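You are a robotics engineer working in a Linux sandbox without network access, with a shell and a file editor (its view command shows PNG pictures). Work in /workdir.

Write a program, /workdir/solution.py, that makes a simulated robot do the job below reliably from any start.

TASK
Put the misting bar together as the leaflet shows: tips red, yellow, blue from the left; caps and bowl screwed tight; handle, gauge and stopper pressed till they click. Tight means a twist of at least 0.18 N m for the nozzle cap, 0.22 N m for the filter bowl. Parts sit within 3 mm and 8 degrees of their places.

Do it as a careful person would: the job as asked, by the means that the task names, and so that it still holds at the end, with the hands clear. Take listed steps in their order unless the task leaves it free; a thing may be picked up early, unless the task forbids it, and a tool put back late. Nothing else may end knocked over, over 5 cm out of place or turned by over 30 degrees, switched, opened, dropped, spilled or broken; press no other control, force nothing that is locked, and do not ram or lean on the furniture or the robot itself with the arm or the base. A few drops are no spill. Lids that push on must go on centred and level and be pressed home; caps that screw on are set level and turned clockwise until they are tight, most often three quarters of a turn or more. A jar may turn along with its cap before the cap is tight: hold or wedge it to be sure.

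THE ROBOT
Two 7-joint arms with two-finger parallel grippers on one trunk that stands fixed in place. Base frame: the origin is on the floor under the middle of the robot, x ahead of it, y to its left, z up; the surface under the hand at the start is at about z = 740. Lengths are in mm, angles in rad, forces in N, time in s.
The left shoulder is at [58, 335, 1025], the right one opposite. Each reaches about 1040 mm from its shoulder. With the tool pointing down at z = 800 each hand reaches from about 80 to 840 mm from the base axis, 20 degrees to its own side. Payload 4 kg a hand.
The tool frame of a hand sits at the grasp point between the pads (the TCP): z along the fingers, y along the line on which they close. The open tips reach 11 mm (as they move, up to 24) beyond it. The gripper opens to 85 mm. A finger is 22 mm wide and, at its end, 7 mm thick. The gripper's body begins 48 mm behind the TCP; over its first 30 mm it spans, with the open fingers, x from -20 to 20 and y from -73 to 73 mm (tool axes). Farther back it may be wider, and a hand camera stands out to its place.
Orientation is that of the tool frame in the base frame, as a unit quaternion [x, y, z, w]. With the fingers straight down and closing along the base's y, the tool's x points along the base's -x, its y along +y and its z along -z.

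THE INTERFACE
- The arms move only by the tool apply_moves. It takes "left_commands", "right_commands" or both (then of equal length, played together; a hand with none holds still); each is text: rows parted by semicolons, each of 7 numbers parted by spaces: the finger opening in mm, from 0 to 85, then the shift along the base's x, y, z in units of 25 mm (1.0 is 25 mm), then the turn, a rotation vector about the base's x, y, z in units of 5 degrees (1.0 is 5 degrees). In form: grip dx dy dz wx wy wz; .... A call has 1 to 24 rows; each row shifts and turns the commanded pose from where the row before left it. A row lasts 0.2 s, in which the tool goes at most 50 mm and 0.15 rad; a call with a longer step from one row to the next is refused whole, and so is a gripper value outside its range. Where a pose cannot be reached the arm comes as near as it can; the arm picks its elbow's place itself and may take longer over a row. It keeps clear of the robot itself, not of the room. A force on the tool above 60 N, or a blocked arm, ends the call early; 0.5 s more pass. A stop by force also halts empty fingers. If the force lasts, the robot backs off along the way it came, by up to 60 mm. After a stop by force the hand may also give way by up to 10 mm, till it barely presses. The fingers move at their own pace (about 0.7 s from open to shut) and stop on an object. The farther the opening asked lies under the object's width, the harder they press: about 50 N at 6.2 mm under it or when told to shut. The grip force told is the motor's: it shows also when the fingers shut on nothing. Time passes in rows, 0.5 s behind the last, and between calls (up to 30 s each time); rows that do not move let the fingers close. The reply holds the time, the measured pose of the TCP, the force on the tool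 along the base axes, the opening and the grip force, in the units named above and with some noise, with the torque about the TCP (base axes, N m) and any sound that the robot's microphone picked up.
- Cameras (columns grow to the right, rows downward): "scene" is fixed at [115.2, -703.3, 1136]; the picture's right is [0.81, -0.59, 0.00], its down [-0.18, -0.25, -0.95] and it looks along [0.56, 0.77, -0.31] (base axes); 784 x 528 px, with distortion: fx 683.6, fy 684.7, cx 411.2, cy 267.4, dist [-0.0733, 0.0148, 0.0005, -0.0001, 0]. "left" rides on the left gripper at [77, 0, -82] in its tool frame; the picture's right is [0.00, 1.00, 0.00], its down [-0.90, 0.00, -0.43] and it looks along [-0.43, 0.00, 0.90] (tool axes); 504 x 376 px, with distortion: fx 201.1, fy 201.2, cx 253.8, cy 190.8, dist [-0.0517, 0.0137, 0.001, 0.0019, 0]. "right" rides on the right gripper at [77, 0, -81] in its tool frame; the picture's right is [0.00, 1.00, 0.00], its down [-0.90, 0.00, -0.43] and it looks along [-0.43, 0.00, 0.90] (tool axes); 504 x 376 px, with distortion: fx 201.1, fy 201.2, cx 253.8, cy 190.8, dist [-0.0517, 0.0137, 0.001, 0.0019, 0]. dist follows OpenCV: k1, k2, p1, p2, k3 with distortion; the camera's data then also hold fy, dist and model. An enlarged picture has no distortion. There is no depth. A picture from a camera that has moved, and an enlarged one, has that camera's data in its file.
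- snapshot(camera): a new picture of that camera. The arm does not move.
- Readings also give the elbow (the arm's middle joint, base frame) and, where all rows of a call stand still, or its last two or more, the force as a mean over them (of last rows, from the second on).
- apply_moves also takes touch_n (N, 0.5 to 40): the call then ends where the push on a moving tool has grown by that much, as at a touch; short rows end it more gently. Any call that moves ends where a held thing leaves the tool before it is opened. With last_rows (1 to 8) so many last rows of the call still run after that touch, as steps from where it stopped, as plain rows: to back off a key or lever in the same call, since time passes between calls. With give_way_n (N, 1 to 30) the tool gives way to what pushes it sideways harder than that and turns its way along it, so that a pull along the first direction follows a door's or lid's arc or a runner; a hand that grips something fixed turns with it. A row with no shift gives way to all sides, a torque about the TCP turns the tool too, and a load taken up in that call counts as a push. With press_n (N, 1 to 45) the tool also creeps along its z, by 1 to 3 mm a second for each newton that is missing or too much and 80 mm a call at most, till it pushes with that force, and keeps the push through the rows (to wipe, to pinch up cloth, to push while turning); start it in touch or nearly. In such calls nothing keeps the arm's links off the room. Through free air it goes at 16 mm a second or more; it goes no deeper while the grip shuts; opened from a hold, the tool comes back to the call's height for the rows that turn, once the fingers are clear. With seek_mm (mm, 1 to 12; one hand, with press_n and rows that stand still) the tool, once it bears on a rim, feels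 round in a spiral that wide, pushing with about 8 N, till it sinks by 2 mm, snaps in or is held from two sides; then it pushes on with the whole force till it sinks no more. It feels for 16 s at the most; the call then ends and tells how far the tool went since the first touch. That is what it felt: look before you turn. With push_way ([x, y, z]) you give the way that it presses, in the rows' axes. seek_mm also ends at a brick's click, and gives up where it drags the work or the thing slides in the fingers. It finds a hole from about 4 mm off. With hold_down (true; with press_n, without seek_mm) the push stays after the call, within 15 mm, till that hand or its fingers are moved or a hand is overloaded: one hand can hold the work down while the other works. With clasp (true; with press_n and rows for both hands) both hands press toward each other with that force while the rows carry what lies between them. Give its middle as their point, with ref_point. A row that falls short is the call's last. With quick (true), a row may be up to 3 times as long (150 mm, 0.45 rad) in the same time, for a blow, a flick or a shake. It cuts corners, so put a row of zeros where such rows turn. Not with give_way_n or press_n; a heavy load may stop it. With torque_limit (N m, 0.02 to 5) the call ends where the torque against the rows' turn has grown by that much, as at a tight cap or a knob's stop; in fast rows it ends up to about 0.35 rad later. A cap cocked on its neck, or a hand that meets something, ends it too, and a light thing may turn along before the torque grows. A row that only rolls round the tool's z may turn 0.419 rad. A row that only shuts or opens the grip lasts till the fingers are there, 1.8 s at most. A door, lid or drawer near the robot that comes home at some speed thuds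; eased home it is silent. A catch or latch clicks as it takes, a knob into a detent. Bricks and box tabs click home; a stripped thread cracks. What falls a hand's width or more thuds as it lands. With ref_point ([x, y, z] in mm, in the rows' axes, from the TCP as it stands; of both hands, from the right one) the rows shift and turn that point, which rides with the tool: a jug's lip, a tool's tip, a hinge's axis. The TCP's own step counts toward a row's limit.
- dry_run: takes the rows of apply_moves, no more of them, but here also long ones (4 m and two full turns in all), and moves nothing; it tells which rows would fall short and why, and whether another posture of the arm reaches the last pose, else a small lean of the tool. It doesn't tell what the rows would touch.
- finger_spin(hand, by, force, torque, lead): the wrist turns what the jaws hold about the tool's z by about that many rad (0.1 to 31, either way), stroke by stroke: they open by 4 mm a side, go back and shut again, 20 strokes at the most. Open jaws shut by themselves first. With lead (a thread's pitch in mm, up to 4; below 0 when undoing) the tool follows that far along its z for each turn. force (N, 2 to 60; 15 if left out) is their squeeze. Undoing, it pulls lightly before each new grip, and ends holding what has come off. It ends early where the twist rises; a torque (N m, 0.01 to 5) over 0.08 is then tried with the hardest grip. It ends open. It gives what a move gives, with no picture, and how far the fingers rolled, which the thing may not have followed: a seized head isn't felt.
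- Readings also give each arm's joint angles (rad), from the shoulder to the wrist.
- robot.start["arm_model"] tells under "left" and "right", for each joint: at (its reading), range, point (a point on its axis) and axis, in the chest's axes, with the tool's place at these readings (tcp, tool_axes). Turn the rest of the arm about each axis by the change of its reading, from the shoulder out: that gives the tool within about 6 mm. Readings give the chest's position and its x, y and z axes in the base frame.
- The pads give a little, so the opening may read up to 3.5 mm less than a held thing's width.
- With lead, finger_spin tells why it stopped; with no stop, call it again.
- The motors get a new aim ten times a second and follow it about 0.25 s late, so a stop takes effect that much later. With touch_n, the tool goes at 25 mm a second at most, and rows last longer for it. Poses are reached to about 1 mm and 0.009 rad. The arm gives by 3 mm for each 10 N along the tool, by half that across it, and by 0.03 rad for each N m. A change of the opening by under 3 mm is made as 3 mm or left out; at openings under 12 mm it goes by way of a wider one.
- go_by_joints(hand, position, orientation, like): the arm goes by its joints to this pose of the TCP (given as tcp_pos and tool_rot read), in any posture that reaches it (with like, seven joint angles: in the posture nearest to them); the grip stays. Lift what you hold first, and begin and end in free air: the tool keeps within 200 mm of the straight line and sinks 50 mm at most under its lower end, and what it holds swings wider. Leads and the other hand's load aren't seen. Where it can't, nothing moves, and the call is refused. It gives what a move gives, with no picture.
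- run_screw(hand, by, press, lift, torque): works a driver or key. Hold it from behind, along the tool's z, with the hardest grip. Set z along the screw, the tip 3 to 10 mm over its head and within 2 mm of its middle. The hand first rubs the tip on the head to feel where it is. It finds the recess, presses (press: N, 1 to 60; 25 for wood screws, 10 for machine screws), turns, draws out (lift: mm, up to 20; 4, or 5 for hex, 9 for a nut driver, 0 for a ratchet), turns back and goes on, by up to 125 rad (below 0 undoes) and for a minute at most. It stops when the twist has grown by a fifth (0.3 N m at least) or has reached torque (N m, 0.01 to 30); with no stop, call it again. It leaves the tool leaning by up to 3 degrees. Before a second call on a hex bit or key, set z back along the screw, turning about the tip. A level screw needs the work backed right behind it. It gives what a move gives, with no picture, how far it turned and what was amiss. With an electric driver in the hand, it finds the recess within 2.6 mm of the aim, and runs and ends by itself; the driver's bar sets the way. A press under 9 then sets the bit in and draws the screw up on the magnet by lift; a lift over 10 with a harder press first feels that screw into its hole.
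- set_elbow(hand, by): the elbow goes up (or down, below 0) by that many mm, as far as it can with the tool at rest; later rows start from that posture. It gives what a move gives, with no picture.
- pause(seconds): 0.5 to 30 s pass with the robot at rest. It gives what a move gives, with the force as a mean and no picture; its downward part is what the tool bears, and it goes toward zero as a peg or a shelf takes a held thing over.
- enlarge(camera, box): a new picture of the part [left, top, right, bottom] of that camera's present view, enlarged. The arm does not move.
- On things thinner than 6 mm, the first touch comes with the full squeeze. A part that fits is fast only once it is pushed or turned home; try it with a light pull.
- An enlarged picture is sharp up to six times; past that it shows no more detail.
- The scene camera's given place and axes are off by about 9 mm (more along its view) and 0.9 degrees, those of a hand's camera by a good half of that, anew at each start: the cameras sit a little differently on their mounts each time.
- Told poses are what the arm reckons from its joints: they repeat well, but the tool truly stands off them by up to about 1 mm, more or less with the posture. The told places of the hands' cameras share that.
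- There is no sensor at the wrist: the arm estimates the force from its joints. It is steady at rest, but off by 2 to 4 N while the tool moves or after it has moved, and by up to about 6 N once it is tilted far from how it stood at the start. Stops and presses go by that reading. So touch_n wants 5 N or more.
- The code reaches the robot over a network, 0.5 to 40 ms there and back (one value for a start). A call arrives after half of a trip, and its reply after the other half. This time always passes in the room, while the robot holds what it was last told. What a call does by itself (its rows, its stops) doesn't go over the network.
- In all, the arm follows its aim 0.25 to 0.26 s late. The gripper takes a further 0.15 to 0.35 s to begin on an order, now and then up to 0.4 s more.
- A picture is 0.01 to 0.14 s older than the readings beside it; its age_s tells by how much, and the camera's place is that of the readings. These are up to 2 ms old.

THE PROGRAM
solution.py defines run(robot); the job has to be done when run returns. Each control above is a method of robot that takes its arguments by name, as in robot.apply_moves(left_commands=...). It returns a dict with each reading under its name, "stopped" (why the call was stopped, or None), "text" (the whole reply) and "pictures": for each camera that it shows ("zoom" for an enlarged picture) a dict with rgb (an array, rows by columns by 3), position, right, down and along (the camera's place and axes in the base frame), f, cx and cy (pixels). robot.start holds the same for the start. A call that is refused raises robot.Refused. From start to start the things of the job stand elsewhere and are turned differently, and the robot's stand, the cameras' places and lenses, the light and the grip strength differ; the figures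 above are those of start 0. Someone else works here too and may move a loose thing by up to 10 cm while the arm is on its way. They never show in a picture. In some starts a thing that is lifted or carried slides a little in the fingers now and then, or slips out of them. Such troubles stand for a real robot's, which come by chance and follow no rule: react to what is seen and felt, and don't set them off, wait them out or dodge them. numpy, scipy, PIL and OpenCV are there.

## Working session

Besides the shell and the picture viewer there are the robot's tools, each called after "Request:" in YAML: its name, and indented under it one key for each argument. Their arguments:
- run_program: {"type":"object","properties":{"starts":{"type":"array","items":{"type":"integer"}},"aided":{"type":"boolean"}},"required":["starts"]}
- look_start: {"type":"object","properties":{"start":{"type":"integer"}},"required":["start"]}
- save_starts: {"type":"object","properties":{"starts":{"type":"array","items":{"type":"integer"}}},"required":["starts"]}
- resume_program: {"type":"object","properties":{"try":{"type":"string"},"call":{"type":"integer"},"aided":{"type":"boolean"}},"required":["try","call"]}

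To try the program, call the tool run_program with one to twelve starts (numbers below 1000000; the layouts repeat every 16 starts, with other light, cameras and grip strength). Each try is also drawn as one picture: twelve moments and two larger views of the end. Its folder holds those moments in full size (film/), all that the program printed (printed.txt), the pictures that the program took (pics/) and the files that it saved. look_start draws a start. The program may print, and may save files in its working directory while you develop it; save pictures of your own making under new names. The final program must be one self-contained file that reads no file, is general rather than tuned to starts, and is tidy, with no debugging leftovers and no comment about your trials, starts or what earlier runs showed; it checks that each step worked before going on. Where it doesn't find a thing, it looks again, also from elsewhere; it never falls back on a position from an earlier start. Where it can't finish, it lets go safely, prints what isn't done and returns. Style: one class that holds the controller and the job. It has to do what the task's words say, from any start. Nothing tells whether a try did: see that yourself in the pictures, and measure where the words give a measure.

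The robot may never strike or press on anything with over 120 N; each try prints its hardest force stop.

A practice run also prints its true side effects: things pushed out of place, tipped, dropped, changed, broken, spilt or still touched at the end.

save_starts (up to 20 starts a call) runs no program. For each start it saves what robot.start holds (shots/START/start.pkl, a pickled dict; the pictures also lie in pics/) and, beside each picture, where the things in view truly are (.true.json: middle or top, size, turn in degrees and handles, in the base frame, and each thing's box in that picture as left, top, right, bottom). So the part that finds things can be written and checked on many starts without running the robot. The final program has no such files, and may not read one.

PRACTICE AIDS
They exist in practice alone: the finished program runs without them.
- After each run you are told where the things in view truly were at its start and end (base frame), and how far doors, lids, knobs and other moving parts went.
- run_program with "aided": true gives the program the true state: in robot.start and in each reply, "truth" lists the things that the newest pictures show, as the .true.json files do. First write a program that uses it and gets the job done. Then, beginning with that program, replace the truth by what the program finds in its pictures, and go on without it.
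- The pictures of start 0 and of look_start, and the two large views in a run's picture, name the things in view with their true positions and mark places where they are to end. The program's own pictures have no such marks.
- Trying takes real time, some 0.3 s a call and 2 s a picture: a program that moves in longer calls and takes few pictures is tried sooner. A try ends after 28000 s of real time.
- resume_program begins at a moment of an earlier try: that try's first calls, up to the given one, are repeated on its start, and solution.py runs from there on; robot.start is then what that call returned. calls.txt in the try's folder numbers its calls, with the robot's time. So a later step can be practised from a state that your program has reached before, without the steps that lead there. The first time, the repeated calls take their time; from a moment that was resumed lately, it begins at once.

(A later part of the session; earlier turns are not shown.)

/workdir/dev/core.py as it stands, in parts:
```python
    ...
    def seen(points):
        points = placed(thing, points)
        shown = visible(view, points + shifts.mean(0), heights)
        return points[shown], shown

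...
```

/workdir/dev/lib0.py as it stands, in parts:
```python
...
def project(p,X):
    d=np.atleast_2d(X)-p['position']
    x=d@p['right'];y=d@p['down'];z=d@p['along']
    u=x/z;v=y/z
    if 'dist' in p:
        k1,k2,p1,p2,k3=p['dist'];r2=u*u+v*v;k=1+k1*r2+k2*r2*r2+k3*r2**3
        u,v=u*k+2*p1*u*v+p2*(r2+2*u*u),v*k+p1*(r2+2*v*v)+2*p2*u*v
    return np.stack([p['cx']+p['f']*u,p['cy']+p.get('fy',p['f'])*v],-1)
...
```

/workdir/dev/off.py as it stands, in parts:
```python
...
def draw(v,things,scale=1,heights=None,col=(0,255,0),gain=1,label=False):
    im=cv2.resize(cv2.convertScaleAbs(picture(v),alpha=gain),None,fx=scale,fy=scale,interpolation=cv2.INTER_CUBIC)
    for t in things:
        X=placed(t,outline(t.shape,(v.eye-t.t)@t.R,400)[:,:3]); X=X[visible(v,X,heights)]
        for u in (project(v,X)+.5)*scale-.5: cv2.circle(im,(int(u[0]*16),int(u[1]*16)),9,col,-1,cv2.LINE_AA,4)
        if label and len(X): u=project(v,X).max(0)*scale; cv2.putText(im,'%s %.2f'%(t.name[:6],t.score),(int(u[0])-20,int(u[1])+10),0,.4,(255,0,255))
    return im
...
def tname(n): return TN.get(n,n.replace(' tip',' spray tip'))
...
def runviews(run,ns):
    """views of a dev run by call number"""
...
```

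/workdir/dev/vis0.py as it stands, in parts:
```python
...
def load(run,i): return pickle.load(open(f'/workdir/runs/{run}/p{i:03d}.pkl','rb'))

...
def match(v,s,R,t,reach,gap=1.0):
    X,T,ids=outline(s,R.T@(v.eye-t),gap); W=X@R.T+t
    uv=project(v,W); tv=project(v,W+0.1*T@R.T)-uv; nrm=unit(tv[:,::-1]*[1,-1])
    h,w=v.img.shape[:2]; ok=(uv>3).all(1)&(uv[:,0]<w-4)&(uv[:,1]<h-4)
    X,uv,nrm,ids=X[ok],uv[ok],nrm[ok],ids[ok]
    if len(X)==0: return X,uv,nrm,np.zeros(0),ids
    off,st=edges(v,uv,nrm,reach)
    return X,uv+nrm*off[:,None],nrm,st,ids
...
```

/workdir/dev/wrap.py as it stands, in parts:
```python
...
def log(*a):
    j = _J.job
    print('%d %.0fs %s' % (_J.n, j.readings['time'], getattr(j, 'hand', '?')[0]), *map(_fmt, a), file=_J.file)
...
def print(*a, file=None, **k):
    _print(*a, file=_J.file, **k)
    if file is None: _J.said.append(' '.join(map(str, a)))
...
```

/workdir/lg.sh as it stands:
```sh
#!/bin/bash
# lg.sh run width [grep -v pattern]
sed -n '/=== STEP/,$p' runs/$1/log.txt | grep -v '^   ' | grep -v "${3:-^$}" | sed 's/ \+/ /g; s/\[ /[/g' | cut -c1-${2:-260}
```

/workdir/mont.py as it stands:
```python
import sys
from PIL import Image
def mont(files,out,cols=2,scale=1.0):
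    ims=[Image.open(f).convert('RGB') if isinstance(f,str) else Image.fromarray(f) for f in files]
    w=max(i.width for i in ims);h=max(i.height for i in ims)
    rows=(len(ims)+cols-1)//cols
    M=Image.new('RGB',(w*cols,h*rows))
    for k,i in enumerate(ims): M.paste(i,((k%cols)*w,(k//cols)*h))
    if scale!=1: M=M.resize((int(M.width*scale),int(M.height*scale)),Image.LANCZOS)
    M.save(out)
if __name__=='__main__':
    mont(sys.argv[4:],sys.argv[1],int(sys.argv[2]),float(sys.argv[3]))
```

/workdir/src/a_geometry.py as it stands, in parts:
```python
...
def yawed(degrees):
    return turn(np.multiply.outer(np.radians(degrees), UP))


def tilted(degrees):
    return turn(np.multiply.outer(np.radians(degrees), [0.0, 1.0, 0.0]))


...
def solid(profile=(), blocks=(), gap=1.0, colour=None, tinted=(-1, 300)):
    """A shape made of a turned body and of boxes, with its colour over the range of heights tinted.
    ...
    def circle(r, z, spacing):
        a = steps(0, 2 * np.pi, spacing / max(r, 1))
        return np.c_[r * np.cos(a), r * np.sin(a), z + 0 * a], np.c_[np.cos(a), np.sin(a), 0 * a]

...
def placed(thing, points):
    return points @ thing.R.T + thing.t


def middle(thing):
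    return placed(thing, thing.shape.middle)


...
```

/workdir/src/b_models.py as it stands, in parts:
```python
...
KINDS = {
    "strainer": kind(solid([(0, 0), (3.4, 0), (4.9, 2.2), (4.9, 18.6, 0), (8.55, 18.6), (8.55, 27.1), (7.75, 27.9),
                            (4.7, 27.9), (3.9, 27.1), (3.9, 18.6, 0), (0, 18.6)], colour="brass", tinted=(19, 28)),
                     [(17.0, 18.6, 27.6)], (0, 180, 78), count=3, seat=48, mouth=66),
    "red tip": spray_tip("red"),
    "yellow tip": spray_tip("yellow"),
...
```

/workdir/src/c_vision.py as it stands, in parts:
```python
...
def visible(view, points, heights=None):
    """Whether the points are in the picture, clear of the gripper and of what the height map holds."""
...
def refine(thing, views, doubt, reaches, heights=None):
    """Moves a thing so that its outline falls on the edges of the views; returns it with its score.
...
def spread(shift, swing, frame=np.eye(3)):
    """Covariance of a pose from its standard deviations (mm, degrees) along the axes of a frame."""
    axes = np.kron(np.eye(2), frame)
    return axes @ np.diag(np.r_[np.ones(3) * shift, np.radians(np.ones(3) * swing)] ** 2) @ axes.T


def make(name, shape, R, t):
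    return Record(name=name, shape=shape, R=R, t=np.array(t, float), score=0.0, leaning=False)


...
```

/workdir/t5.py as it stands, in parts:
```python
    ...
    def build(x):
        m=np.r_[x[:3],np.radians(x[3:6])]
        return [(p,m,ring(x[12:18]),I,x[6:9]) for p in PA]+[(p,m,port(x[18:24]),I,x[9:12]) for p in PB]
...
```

```bash
cd /workdir && ./lg.sh 018_start1609 230 ' dry \| way .* None' | head -24; echo; ./lg.sh 018_start1615 230 ' dry \| way .* None' | head -62
```

```text
84 45s r === STEP ring filter real 119 cpu 21
90 72s l confirm <ring [746.8 392.8 775.9] t1 h-0 s0.70 |err[-2.2 -0.2 -0.1] t0 y-69> <ring [747.9 392.8 775.9] t1 h0 s0.91 |err[-1.1 -0.2 -0.1] t0 y-69>
93 78s l sink 0.04 [-0.5 -0.3 -0.2]
96 81s l tipped [<ring [742.9 397.1 774. ] t21 h-29 s0.87 |err[-1.1 0.1 0. ] t20 y-68> <ring [748. 392.6 776.4] t4 h0 s0.50 |err[4. -4.4 2.4] t20 y-68>]
ring: no hand gets hold of it
130 99s l found nearby [<ring [742.7 398.1 774.2] t20 h150 s0.73 |err[-1.3 1.1 0.2] t20 y-68>]
ring: no hand gets hold of it
165 132s l found nearby [<ring [742.5 398.5 774.3] t20 h150 s0.74 |err[-1.5 1.5 0.3] t20 y-68>]
ring: no hand gets hold of it
201 157s l found nearby [<ring [742.6 398.3 774.1] t20 h120 s0.74 |err[-1.4 1.3 0.1] t20 y-68>]
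ring: no hand gets hold of it
235 181s l found nearby [<ring [742.6 398.3 774.2] t20 h150 s0.74 |err[-1.4 1.3 0.2] t20 y-68>]
ring: no hand gets hold of it
271 206s l found nearby [<ring [742.5 398.3 774.2] t20 h150 s0.74 |err[-1.5 1.3 0.2] t20 y-68>]
ring: no hand gets hold of it
305 230s l found nearby [<ring [742.7 398.1 774.2] t20 h150 s0.74 |err[-1.3 1.1 0.2] t20 y-68>]
ring: no hand gets hold of it
341 256s l found nearby [<ring [742.4 398.3 774.2] t20 h150 s0.75 |err[-1.6 1.3 0.2] t20 y-68>]
ring: no hand gets hold of it
377 281s l found nearby [<ring [742.5 398.3 774.2] t20 h120 s0.74 |err[-1.5 1.3 0.2] t20 y-68>]
ring: no hand gets hold of it
ring for filter: it couldn't be put in its place
Not done: strainer at nozzle 1, strainer at nozzle 2, strainer at nozzle 3, red tip at nozzle 1, yellow tip at nozzle 2, blue tip at nozzle 3, cap at nozzle 1, cap at nozzle 2, cap at nozzle 3, ring at filter, cartridge at filter,
394 289s l END real 522 cpu 39

86 44s r === STEP ring filter real 123 cpu 28
92 78s l confirm <ring [813.1 153.7 776.2] t1 h-4 s0.67 |err[-0.9 0.7 0.2] t0 y-82> <ring [813.9 153.3 776.2] t1 h-4 s0.92 |err[-0.1 0.3 0.2] t0 y-82>
95 84s l sink 0.56 [0.9 -2.3 0.3]
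98 87s l tipped [<ring [810.7 154.4 774.4] t17 h-14 s0.88 |err[-0.3 0.4 -0.6] t18 y-83> <ring [813.1 153.6 775.9] t31 h-1 s0.68 |err[2.1 -0.4 0.9] t18 y-83>]
99 87s l way left 4.69 failed 0 ([824.3 149.5 801.4] sl12@-20 yaw70) ([540.4 -37.5 763.5] sl5@160 yaw70)
102 90s l confirm <ring [810.7 154.4 774.4] t17 h-14 s0.88 |err[-0.3 0.4 -0.6] t18 y-83> <ring [809.9 154.4 774.5] t17 h-14 s0.84 |err[-1.1 0.4 -0.5] t18 y-83>
103 93s l sink 2.07 [-2.6 0.6 3.1]
104 94s l gripped True 7.70 7.6 36.3 [-0. -0.8 -0.4]
ring: the arm can't get there
112 99s l sink 61.20 [-0.5 -0.4 1.2]
114 102s l sink 61.30 [-0.2 0. 1.8]
117 106s l ! apply_moves ['left hand out of reach, approached as far as the arm can: row 4 (row 4: joint 4 at its end (1 is at the shoulder); short by 9.0 mm and 0.0 rad)'] ([821.4 150. 901.2] sl13@-19 yaw70)
135 114s l found nearby [<ring [809.8 156.1 774.6] t21 h150 s0.71 |err[-0.2 1.1 0.6] t21 y-84>]
136 114s l way left -0.71 failed 0 ([820.9 150.1 802.4] sl16@-28 yaw62) ([539. -40.4 763.5] sl5@151 yaw61)
139 118s l confirm <ring [809.8 156.1 774.6] t21 h150 s0.71 |err[-0.2 1.1 0.6] t21 y-84> <ring [809.7 155.1 774.6] t21 h150 s0.85 |err[-0.3 0.1 0.6] t21 y-84>
140 121s l sink 1.51 [-2.7 -0.7 4.1]
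141 122s l gripped True 7.70 8.0 36.8 [0.1 0.5 -0.8]
145 126s l load <ring [520.1 -29.2 787.8] t0 h150 s0.00 |err[-3.9 -9.2 9.8] t25 y-102> [<ring [522.1 -27.2 787.4] t2 h150 s0.31 |err[-1.9 -7.2 9.4] t25 y-102> <ring [524.7 -20.1 778.8] t15 h147 s0.42 |err[0.7 -0.1 0.8] t25 y-102>]
146 128s l ! apply_moves stopped in row 4 (left hand): the held thing left the tool; the commanded pose is now the [] ([538.5 -40.3 769. ] sl5@149 yaw61)
ring: the part slipped out of the fingers
166 138s l found nearby [<ring [520.5 -16.8 741.8] t0 h0 s0.79 |err[-0.5 0.2 -0.2] t0 y-101>]
167 138s l way left 4.16 failed 0 ([520.5 -16.8 765.7] sl0@143 yaw150) ([668. 66.8 834.4] sl0@0 yaw169)
170 141s l confirm <ring [520.5 -16.8 741.8] t0 h0 s0.79 |err[-0.5 0.2 -0.2] t0 y-101> <ring [521.1 -16.9 741.9] t0 h0 s0.85 |err[0.1 0.1 -0.1] t0 y-101>
171 144s l sink 1.14 [-0.6 -1. 2.6]
172 145s l gripped True 17.80 22.0 0.1 [-0. 0.2 -2.1]
176 148s l load <ring [667.7 66.9 855.5] t0 h19 s0.00 |err[-0.3 0.9 -0.5] t1 y-83> [<ring [667.8 66.4 855.4] t1 h19 s0.85 |err[-0.2 0.4 -0.6] t1 y-83>] shift [0.2 0.4 0. ] turn [0.2 0.4 -0. ]
177 148s l base filter [0.3 -0.2 -0. ] 0.73 0.24
179 152s l sink 3.14 [-0.5 0.2 3.9]
179 152s l put ring 0 gap -0.86
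182 154s l seated <ring [668. 66.8 798. ] t0 h-11 s0.00 |err[-0. 0.8 0. ] t0 y-80> <ring [668.2 66.6 798.2] t0 h-11 s0.85 |err[0.2 0.6 0.2] t0 y-80> 0.38 True
182 154s l === STEP cartridge filter real 294 cpu 32
183 154s l way left 0.14 failed 0 ([435.5 25.2 803.6] sl15@-30 yaw151) ([661.6 64.6 871.8] sl15@19 yaw-161)
186 158s l confirm <cartridge [441.4 21.8 768.8] t0 h1 s0.81 |err[-0.6 0.8 -0.2] t0 y32> <cartridge [441.6 21.8 768.8] t0 h0 s0.84 |err[-0.4 0.8 -0.2] t0 y32>
187 161s l sink 0.30 [-1. -0.9 1.1]
188 163s l gripped True 26.70 27.0 17.6 [0.3 -0.2 0.4]
192 166s l load <cartridge [667.5 67.1 900.2] t0 h49 s0.00 |err[0.5 0.1 -0.8] t1 y80> [<cartridge [667.1 67.3 901.1] t2 h48 s0.48 |err[0.1 0.3 0.1] t1 y80> <cartridge [671.5 67.9 895.4] t24 h51 s0.59 |err[4.5 0.9 -5.6] t1 y80>] sh
193 166s l base filter [-0.1 0.1 0. ] 0.01 0.00
cartridge: it has swung in the fingers
196 171s l sink 63.70 [-0.8 -2.7 0. ]
198 173s l sink 63.80 [-0.6 -1.1 0.2]
220 188s l found nearby [<cartridge [503.1 -2.4 768.8] t0 h0 s0.77 |err[-0.9 0.6 -0.2] t0 y32>]
221 188s l way left 0.13 failed 0 ([496.7 -0.7 803.7] sl15@-15 yaw165) ([661.6 64.6 871.8] sl15@19 yaw-161)
224 192s l confirm <cartridge [503.1 -2.4 768.8] t0 h0 s0.77 |err[-0.9 0.6 -0.2] t0 y32> <cartridge [503.8 -2.6 768.9] t1 h0 s0.80 |err[-0.2 0.4 -0.1] t0 y32>
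225 196s l sink 0.73 [0.6 -1.1 0.9]
226 197s l gripped True 26.70 27.4 18.0 [-0.3 0.3 0.8]
230 200s l load <cartridge [668.3 66.9 900.4] t0 h33 s0.00 |err[0.3 0.9 -0.6] t1 y65> [<cartridge [667.8 66.5 901.5] t2 h34 s0.53 |err[-0.2 0.5 0.5] t1 y65> <cartridge [659.3 63.9 897.5] t16 h34 s0.64 |err[-8.7 -2.1 -3.5] t1 y65>]
231 200s l base filter [0.1 -0.1 -0. ] 0.19 0.02
233 204s l sink 0.56 [0. -2.2 2.2]
233 204s l put cartridge 0 gap -3.44
236 207s l seated <cartridge [668. 66.8 837. ] t0 h-11 s0.00 |err[-46. -103.2 84. ] t90 y-30> <cartridge [668.5 66.5 839.9] t2 h-12 s0.38 |err[-45.5 -103.5 86.9] t90 y-30> 0.89 False
244 214s l perched <cartridge [667.6 65.4 850.8] t1 h-11 s0.43 |err[-45.4 -104.6 97.8] t90 y-30> False
263 225s l found nearby []
cartridge: it isn't on its place
264 229s l SURVEY
321 251s r surroundings [<white tray [699.6 -363.7 751.5] t0 h-14 s0.86>
321 251s r parts [<gauge [695. -179.2 761.1] t0 h-177 s0.91 |err[-0. 0.8 0.1] t0 y91>
cartridge: it isn't to be seen
323 270s r seated <cartridge [668. 66.8 837. ] t0 h-11 s0.00 |err[-45. -103.2 84. ] t90 y-30> <cartridge [666.5 67.3 836.2] t3 h-12 s0.09 |err[-46.5 -102.7 83.2] t90 y-30> 0.02 True
331 279s r perched <cartridge [665.4 69.6 837.9] t13 h-13 s0.42 |err[-47.6 -100.4 84.9] t90 y-30> False
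349 288s r found nearby [<cartridge [713.4 171.6 753.4] t91 h-122 s0.56 |err[0.4 1.6 0.4] t90 y-30>]
cartridge: it isn't on its place
353 295s l way left 5.00 failed 0 ([721.4 195.6 772.9] sl21@-78 yaw-122) ([666.7 87.1 861.5] sl75@-86 yaw94)
```

```bash
cd /workdir && grep -n "confirm <bowl\|load <bowl\|seated <bowl\|load <cart\|seated <cart\|confirm <cart" runs/018_start160[05]/log.txt | cut -c1-70 | awk '{print $1,$4,$5}' | tr '\n' ';'; cat > t34.py <<'EOF'
from dev.off import *
def truth_pose(v,name,near=None):
    T=[t for t in v.truth if t['name']==tname(name)]; t=T[0]
    print({k:x for k,x in t.items() if k not in('box',)})
    return t
v=runviews('018_start1615',[192])[0]; truth_pose(v,'cartridge')
EOF
python3 t34.py
```

```text
runs/018_start1600/log.txt:47:133 confirm <cartridge;runs/018_start1600/log.txt:50:139 load <cartridge;runs/018_start1600/log.txt:54:145 seated <cartridge;runs/018_start1600/log.txt:57:149 confirm <bowl;runs/018_start1600/log.txt:63:173 confirm <bowl;runs/018_start1600/log.txt:69:197 confirm <bowl;runs/018_start1600/log.txt:75:221 confirm <bowl;runs/018_start1600/log.txt:81:245 confirm <bowl;runs/018_start1600/log.txt:87:269 confirm <bowl;runs/018_start1600/log.txt:93:293 confirm <bowl;runs/018_start1600/log.txt:99:317 confirm <bowl;runs/018_start1600/log.txt:105:341 confirm <bowl;runs/018_start1600/log.txt:111:365 confirm <bowl;runs/018_start1605/log.txt:47:133 confirm <cartridge;runs/018_start1605/log.txt:50:139 load <cartridge;runs/018_start1605/log.txt:54:145 seated <cartridge;runs/018_start1605/log.txt:57:151 confirm <bowl;runs/018_start1605/log.txt:63:174 confirm <bowl;runs/018_start1605/log.txt:66:180 load <bowl;runs/018_start1605/log.txt:70:187 seated <bowl;runs/018_start1605/log.txt:82:234 seated <bowl;{'name': 'filter cartridge',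 'centre': [667.0, 67.0, 901.0], 'size': [28.0, 26.0, 58.0], 'yaw': 80.0, 'tilt': 1, 'foot_top_z': [872.0, 930.0]}
```

```bash
cd /workdir && cat >> dev/off.py <<'EOF'
def true_part(v,name,near=None):
    T=[t for t in v.truth if t['name']==tname(name)]
    t=T[0] if near is None else min(T,key=lambda t:np.linalg.norm(np.array(t['centre'])-near))
    R=yawed(t['yaw']+90)@tilted(t['tilt']) if t['tilt']>45 else np.eye(3); s=KINDS[name].shape
    return make(name,s,R,np.array(t['centre'])-R@s.middle)
EOF
cat > t34.py <<'EOF'
from dev.off import *
ims=[]
for run,n,name in (('018_start1600',149,'bowl'),('018_start1605',174,'bowl'),('018_start1605',180,'bowl'),('018_start1605',234,'bowl')):
    v=runviews(run,[n])[0]; p=true_part(v,name)
    ims+= [cv2.resize(v.rgb,None,fx=1.3,fy=1.3), draw(v,[p],1.3)]
im=np.vstack([np.hstack(ims[k:k+2]) for k in range(0,8,2)]); Image.fromarray(im).save('v/p.png'); print(im.shape)
EOF
python3 t34.py
```

```text
(1956, 1310, 3)
```

View /workdir/v/p.png

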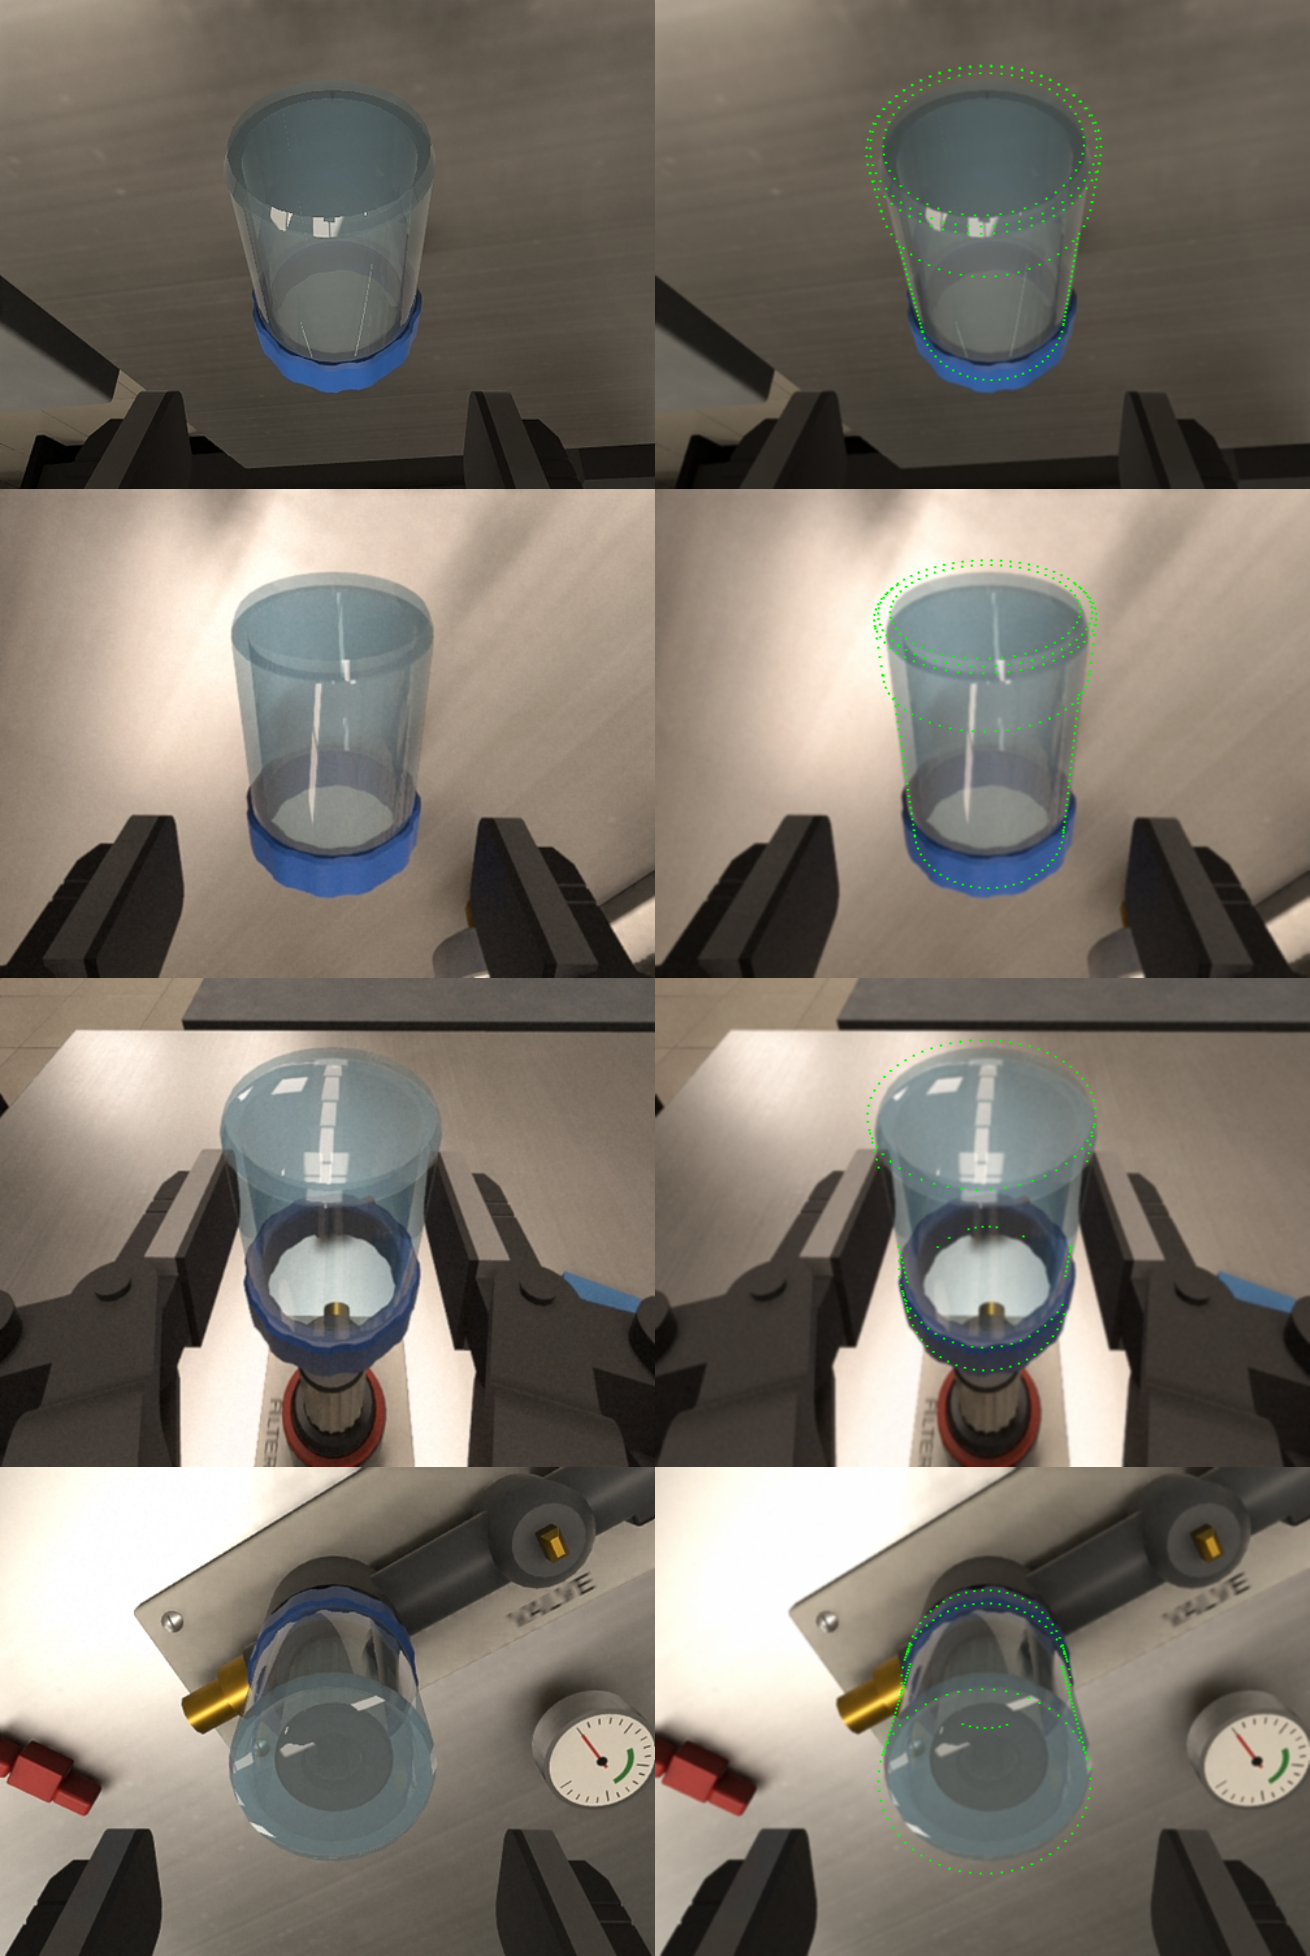

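```bash
cd /workdir && sed -n '60,149p' src/a_geometry.py; cat > t34.py <<'EOF'
from dev.off import *
ims=[]
def rings(v,p,L,s):
    im=cv2.resize(v.rgb,None,fx=s,fy=s,interpolation=cv2.INTER_CUBIC); a=np.radians(np.arange(0,360,12))
    for (r,z),col in zip(L,[(255,0,0),(0,255,0),(255,255,0),(255,0,255),(0,255,255)]*3):
        for u in (project(v,placed(p,np.c_[r*np.cos(a),r*np.sin(a),z+0*a]))+.5)*s-.5: cv2.circle(im,(int(u[0]*16),int(u[1]*16)),18,col,-1,cv2.LINE_AA,4)
    return im
for run,n,name in (('018_start1600',149,'bowl'),('018_start1605',174,'bowl'),('018_start1605',234,'bowl')):
    v=runviews(run,[n])[0]; p=true_part(v,name); print([t for t in v.truth if 'bowl' in t['name']])
    if n!=234:
        c=middle(p); p.R=yawed(180)@p.R; p.t=c-p.R@p.shape.middle
    im=rings(v,p,[(23.1,70),(19.5,76),(25,15.9),(25,0),(21.3,0)],3); u=(project(v,middle(p))*3).astype(int)
    ims.append(im[150:1000,u[0]-270:u[0]+270])
Image.fromarray(np.hstack(ims)).save('v/p.png')
EOF
python3 t34.py
```

```text
def compose(a, b):
    return pose(a.R @ b.R, (a.R @ b.t[..., None])[..., 0] + a.t)


def inverse(a):
    return pose(a.R.T, -a.t @ a.R)


def shifted(a, shift):
    return Record(**{**vars(a), "t": a.t + shift})


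def apart(a, b):
    """How far two poses differ, with a degree counting as 2 mm."""
    return np.linalg.norm(a.t - b.t) + 2 * np.degrees(np.linalg.norm(twist(a.R @ b.R.T)))


def steps(low, high, gap):
    """Middles of equal pieces, each at most gap long, from low to high."""
    count = max(1, int(np.ceil(abs(high - low) / gap)))
    return low + (np.arange(count) + 0.5) * (high - low) / count


def lattice(*axes):
    return np.stack(np.meshgrid(*axes, indexing="ij"), -1).reshape(-1, len(axes))


def box_skin(box, gap):
    """Points on the faces, edges and corners of a box given as three (low, high) pairs."""
    axes = [np.linspace(low, high, int(np.ceil((high - low) / gap)) + 1) for low, high in box]
    return np.concatenate([lattice(*axes[:k], box[k], *axes[k + 1:]) for k in range(3)])


def solid(profile=(), blocks=(), gap=1.0, colour=None, tinted=(-1, 300)):
    """A shape made of a turned body and of boxes, with its colour over the range of heights tinted.

    The profile lists (radius, height) from the foot outward, up and back in; a third entry marks a corner
    that shows no edge. A crease row holds a point, the edge's direction there and the outward direction.
    """
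    corners = np.array([corner[:2] for corner in profile], float).reshape(-1, 2)
    runs = np.roll(corners, -1, 0) - corners
    normals = unit(runs[:, ::-1] * [1, -1])
    boxes = np.array(blocks, float).reshape(-1, 3, 2)
    creases, skin, section = [], [], None

    def circle(r, z, spacing):
        a = steps(0, 2 * np.pi, spacing / max(r, 1))
        return np.c_[r * np.cos(a), r * np.sin(a), z + 0 * a], np.c_[np.cos(a), np.sin(a), 0 * a]

    for k, corner in enumerate(corners):
        if corner[0] > 0 and len(profile[k]) == 2:
            points, out = circle(*corner, gap)
            lean = unit(normals[k] + normals[k - 1])
            creases.append(np.c_[points, np.cross(UP, out), lean[0] * out + lean[1] * UP])
        for s in np.r_[0, steps(0, 1, 0.7 / np.linalg.norm(runs[k]))]:
            skin.append(circle(*(corner + s * runs[k]), 0.7)[0])
    if len(corners):
        pixels = np.round((corners - [0, corners[:, 1].min() - 1]) * 10).astype(np.int32)
        section = cv2.fillPoly(np.zeros(pixels.max(0)[::-1] + 3, np.uint8), [pixels], 1) > 0
    for box in boxes:
        skin.append(box_skin(box, 0.7))
        for k in range(3):
            points = lattice(*box[:k], steps(box[k, 0] + 0.5, box[k, 1] - 0.5, gap), *box[k + 1:])
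            out = unit(np.sign(points - box.mean(1)) * (np.arange(3) != k))
            creases.append(np.c_[points, 0 * points + np.eye(3)[k], out])
    skin = np.concatenate(skin).astype(np.float32)
    bounds = np.c_[skin.min(0), skin.max(0)].astype(float)
    few = skin[np.random.default_rng(0).choice(len(skin), 800)].astype(float)
    tint = few[(few[:, 2] > tinted[0]) & (few[:, 2] < tinted[1])][:50]
    return Record(corners=corners, runs=runs, normals=normals, section=section, boxes=boxes, gap=gap, skin=skin,
                  creases=np.concatenate(creases), bounds=bounds, middle=bounds.mean(1), few=few, colour=colour,
                  tint=tint - unit(tint * [1, 1, 0]), span=np.linalg.norm(np.ptp(bounds, axis=1)))


def inside(shape, points):
    hit = np.zeros(points.shape[:-1], bool)
    for box in shape.boxes:
        hit |= ((points > box[:, 0]) & (points < box[:, 1])).all(-1)
    if shape.section is not None:
        row = ((points[..., 2] - shape.corners[:, 1].min() + 1) * 10 + 0.5).astype(int)
        column = (np.hypot(points[..., 0], points[..., 1]) * 10 + 0.5).astype(int)
        hit |= shape.section[row.clip(0, len(shape.section) - 1), column.clip(0, shape.section.shape[1] - 1)]
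    return hit


def outline(shape, eye, count):
    """Up to count rows of the shape's creases and rims that show from the eye, in the shape's own frame."""
    rows = [shape.creases]
    distance, bearing = np.hypot(eye[0], eye[1]) + 1e-6, np.arctan2(eye[1], eye[0])
[{'name': 'filter bowl', 'centre': [499.0, 581.0, 764.0], 'size': [51.0, 50.0, 76.0], 'yaw': 80.0, 'tilt': 91, 'foot_top_z': [738.0, 790.0]}]
[{'name': 'filter bowl', 'centre': [375.0, 186.0, 764.0], 'size': [51.0, 50.0, 76.0], 'yaw': -141.0, 'tilt': 91, 'foot_top_z': [738.0, 790.0]}]
[{'name': 'filter bowl', 'centre': [568.0, 211.0, 838.0], 'size': [51.0, 50.0, 76.0], 'yaw': -172.0, 'tilt': 0, 'foot_top_z': [800.0, 876.0]}]
```

View /workdir/v/p.png

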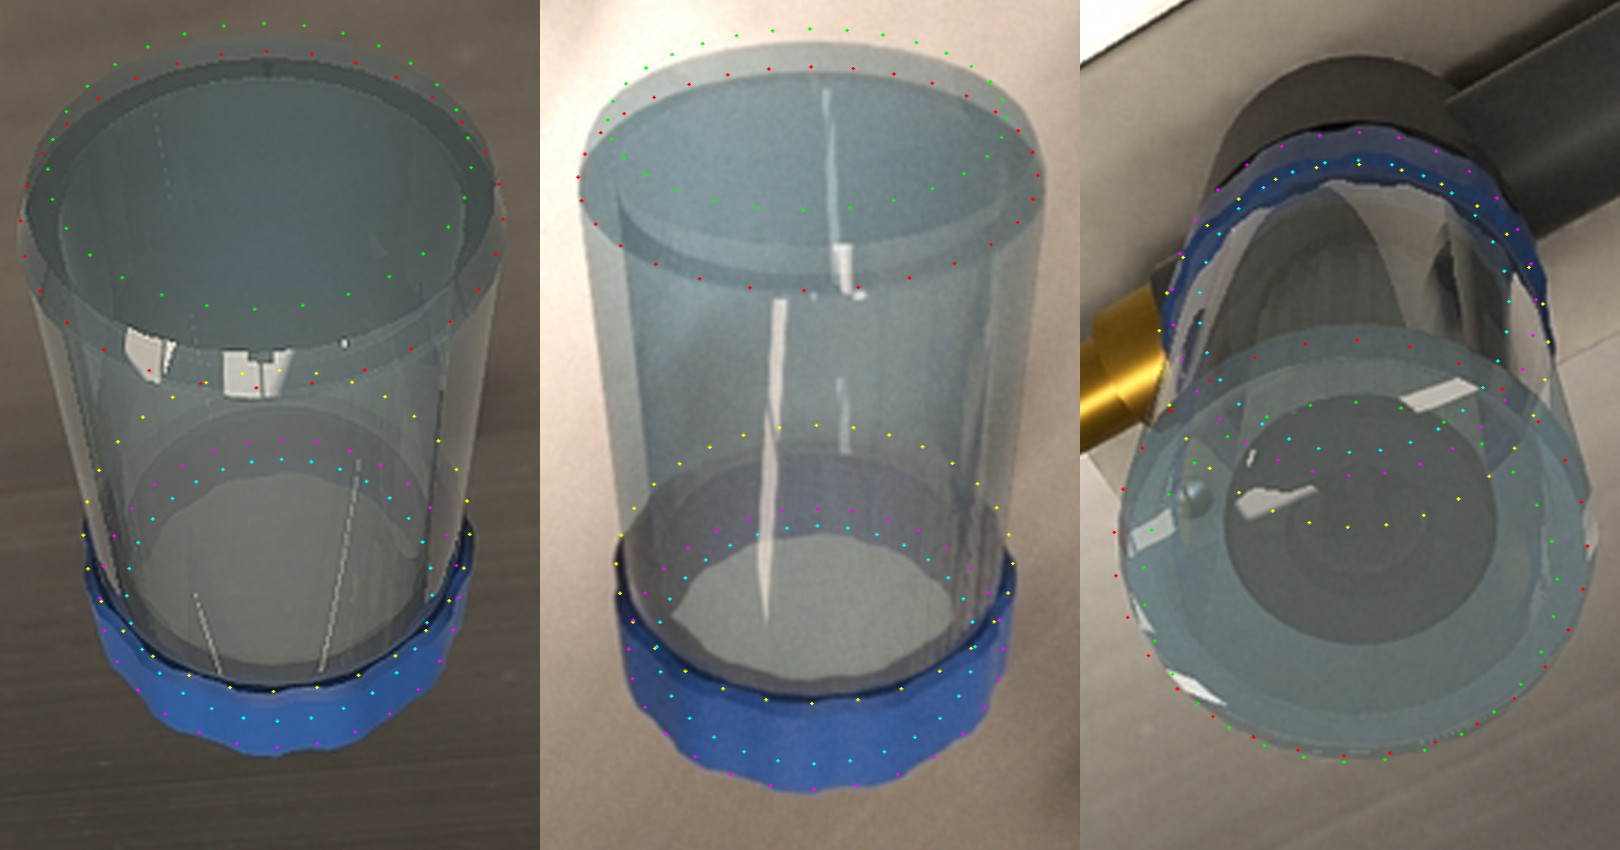

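```bash
cd /workdir && cat >> dev/off.py <<'EOF'
def rings(v,p,L,s):
    im=cv2.resize(v.rgb,None,fx=s,fy=s,interpolation=cv2.INTER_CUBIC); a=np.radians(np.arange(0,360,15))
    for (r,z),col in zip(L,[(255,0,0),(0,255,0),(255,255,0),(255,0,255),(0,255,255)]*3):
        for u in (project(v,placed(p,np.c_[r*np.cos(a),r*np.sin(a),z+0*a]))+.5)*s-.5: cv2.circle(im,(int(u[0]*16),int(u[1]*16)),16,col,-1,cv2.LINE_AA,4)
    return im
EOF
sed -i "s/yawed(t\['yaw'\]+90)@tilted/yawed(t['yaw']-90)@tilted/" dev/off.py
cat > t34.py <<'EOF'
from dev.off import *
ims=[]
for run,n in (('018_start1615',186),('018_start1615',192),('018_start1605',139),('018_start1605',145)):
    v=runviews(run,[n])[0]; p=true_part(v,'cartridge')
    im=rings(v,p,[(13.7,0),(13.7,2.4),(13.7,55.6),(13.1,58),(6.8,58)],2.2); u=(project(v,middle(p))*2.2).astype(int)
    ims.append(im[50:800,u[0]-200:u[0]+200])
Image.fromarray(np.hstack(ims)).save('v/p.png')
EOF
python3 t34.py
```

```text
(no output)
```

View /workdir/v/p.png

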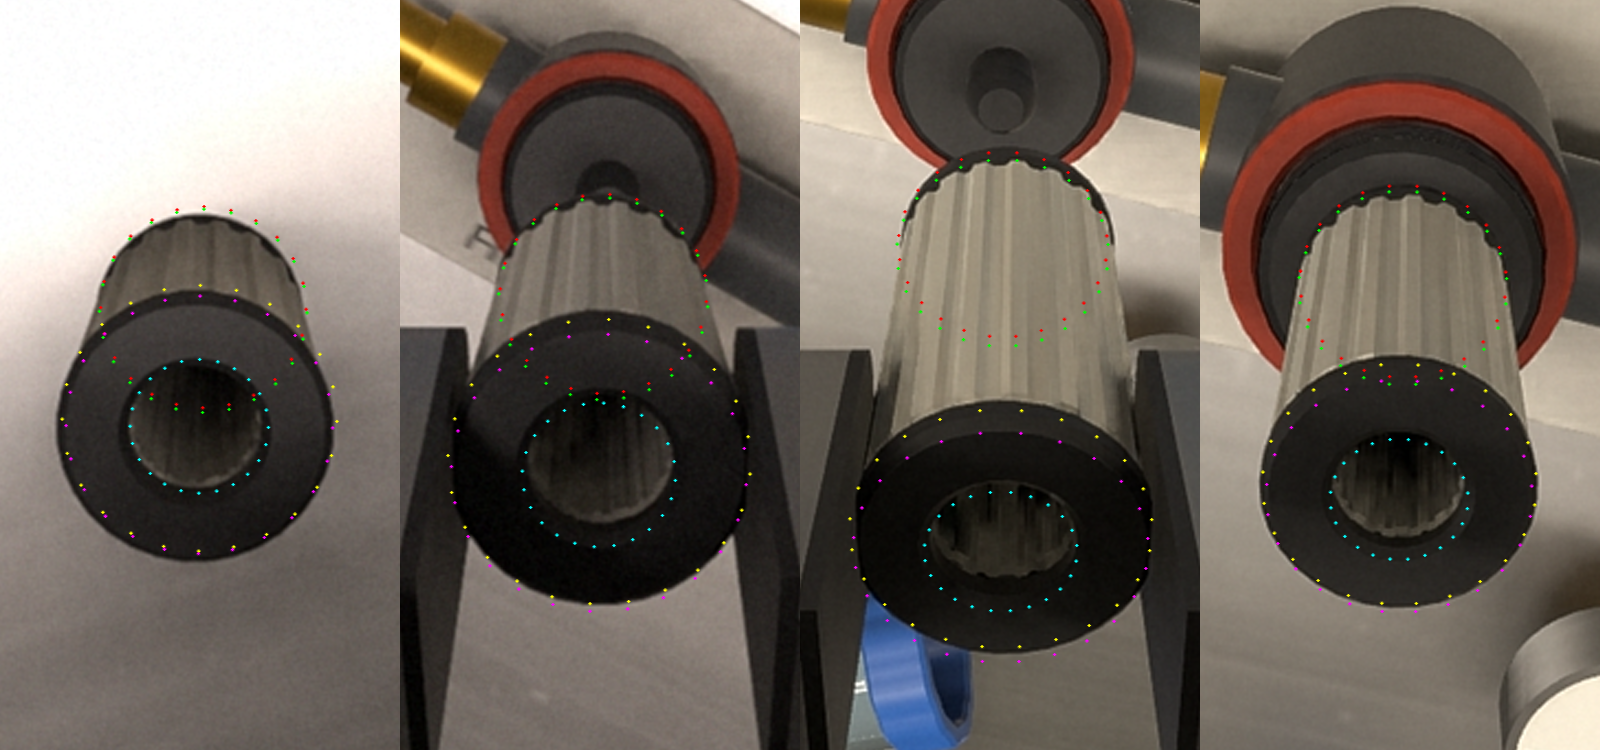

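```bash
cd /workdir && cat > t35.py <<'EOF'
from dev.off import *
import re
def cases(name,runs,extra=3):
    out=[]
    for run in runs:
        L=open(f'runs/{run}/log.txt').read().split('\n'); seen={}
        for l in L:
            m=re.match(r'(\d+) \S+ . (confirm|load|seated) <'+name,l)
            if m and seen.get(m[2],0)<2: seen[m[2]]=seen.get(m[2],0)+1; out.append((run,int(m[1]),m[2]))
        metas=pickle.load(open(f'runs/{run}/metas.pkl','rb')); k=0
        for m in metas[2::3]:
            if k<extra and m['truth'] and not m['load'] and m['pic']['f']>300 and any(t['name']==tname(name) for t in m['truth']):
                v=runviews(run,[m['n']])[0]; p=true_part(v,name)
                if visible(v,placed(p,p.shape.few[:50])).all(): out.append((run,m['n'],'tile')); k+=1
    res=[]
    for run,n,tag in out:
        v=runviews(run,[n])[0]
        if any(t['name']==tname(name) for t in v.truth):
            p=true_part(v,name)
            if visible(v,placed(p,p.shape.few[:50])).mean()>.5: res.append((v,p,tag))
    return res
def fit(name,build,x0,runs,steps_):
    C=cases(name,runs); print([c[2] for c in C])
    def ev(x,show=False):
        s=build(*x); r=[refine(make(name,s,p.R,p.t),[v],spread(.5,1.2),(1.5,1,1)) for v,p,_ in C]
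        if show: print(np.round([q.score for q in r],2)); print(np.round([(q.t+q.offsets[0]-p.t)@p.R[:,2] for q,(v,p,_) in zip(r,C)],1))
        return np.mean([q.score for q in r])
    print('old',np.round([refine(p,[v],spread(.5,1.2),(1.5,1,1)).score for v,p,_ in C],2))
    x=np.array(x0,float); best=ev(x,True)
    for d in steps_:
        for k in range(len(x)):
            for sgn in (1,-1):
                while True:
                    y=x.copy(); y[k]+=sgn*d; e=ev(y)
                    if e>best+1e-3: best,x=e,y
                    else: break
        print(d,x,best,flush=True)
    ev(x,True)
if sys.argv[1]=='b':
    fit('bowl',lambda ri,rc,zc,r1,z1,r2,z2:solid([(ri,0),(rc,0),(rc,zc),(r1,zc,0),(r1,z1),(r2,z2),(0,76),(0,69,0),(ri,69,0)],gap=2.5,colour='blue',tinted=(.5,14.5)),[20,24.8,15.3,23.1,69,21,73],['018_start1600','018_start1605','018_start1615'],(.8,.3))
else:
    fit('cartridge',lambda ri,ro,rb,h,top:solid([(ri,0),(ro,0),(ro,h,0),(rb,h),(rb,top-h,0),(ro,top-h),(ro,top),(ri,top),(ri,top-h),(ri,h)],gap=1.8,colour='dark',tinted=(55,59)),[6.5,13.7,13.1,3.2,58],['018_start1600','018_start1605','018_start1615'],(.4,.15))
EOF
(python3 t35.py b > v/b.txt 2>&1 &  python3 t35.py c > v/c.txt 2>&1; wait); cat v/b.txt v/c.txt
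```

```text
['confirm', 'confirm', 'tile', 'tile', 'tile', 'confirm', 'confirm', 'load', 'seated', 'seated', 'tile', 'tile', 'tile', 'tile', 'tile']
old [0.52 0.5  0.52 0.76 0.76 0.51 0.48 0.53 0.39 0.39 0.51 0.39 0.76 0.73 0.77]
[0.51 0.51 0.51 0.85 0.84 0.57 0.61 0.49 0.43 0.43 0.57 0.43 0.79 0.78 0.84]
[ 1.9  2.1  1.9 -0.2 -1.5  2.4  2.1 -0.4  2.9  2.4  2.4  2.4  0.4  0.1  0.4]
0.8 [20.8 24.8 16.1 23.1 69.  21.8 73. ] 0.6567188630741022
0.3 [21.4 24.8 16.1 23.4 69.  21.8 73. ] 0.6756748731971325
[0.59 0.59 0.59 0.86 0.78 0.66 0.66 0.63 0.53 0.61 0.66 0.61 0.79 0.76 0.85]
[ 0.5  0.8  0.5 -0.3 -1.5  1.7  1.2  1.5  0.8  0.8  1.7  0.8  0.1 -0.2  0.2]
['confirm', 'load', 'seated', 'confirm', 'load', 'seated', 'tile', 'tile', 'confirm', 'load', 'confirm', 'load', 'seated', 'tile', 'tile', 'tile']
old [0.73 0.6  0.6  0.74 0.54 0.57 0.61 0.44 0.83 0.54 0.82 0.51 0.43 0.82 0.56 0.83]
[0.67 0.64 0.6  0.79 0.66 0.57 0.57 0.37 0.82 0.52 0.8  0.47 0.49 0.83 0.68 0.82]
[-2.5  1.3  1.4 -1.1  0.1 -0.7 -2.  -0.3 -0.3  1.2 -0.5 -1.   0.3  0.8 -2.3 -0.3]
0.4 [ 6.5 13.3 13.5  2.4 57.6] 0.7045739782638605
0.15 [ 6.5  13.45 13.35  2.4  57.6 ] 0.7208821839646145
[0.68 0.77 0.68 0.85 0.75 0.68 0.66 0.47 0.9  0.61 0.88 0.59 0.52 0.88 0.72 0.9 ]
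[-0.9  1.   2.1  1.2 -0.3  1.4  0.3  1.7  1.9  0.8  1.7  1.2  1.5  2.3 -0.4  1.9]
```

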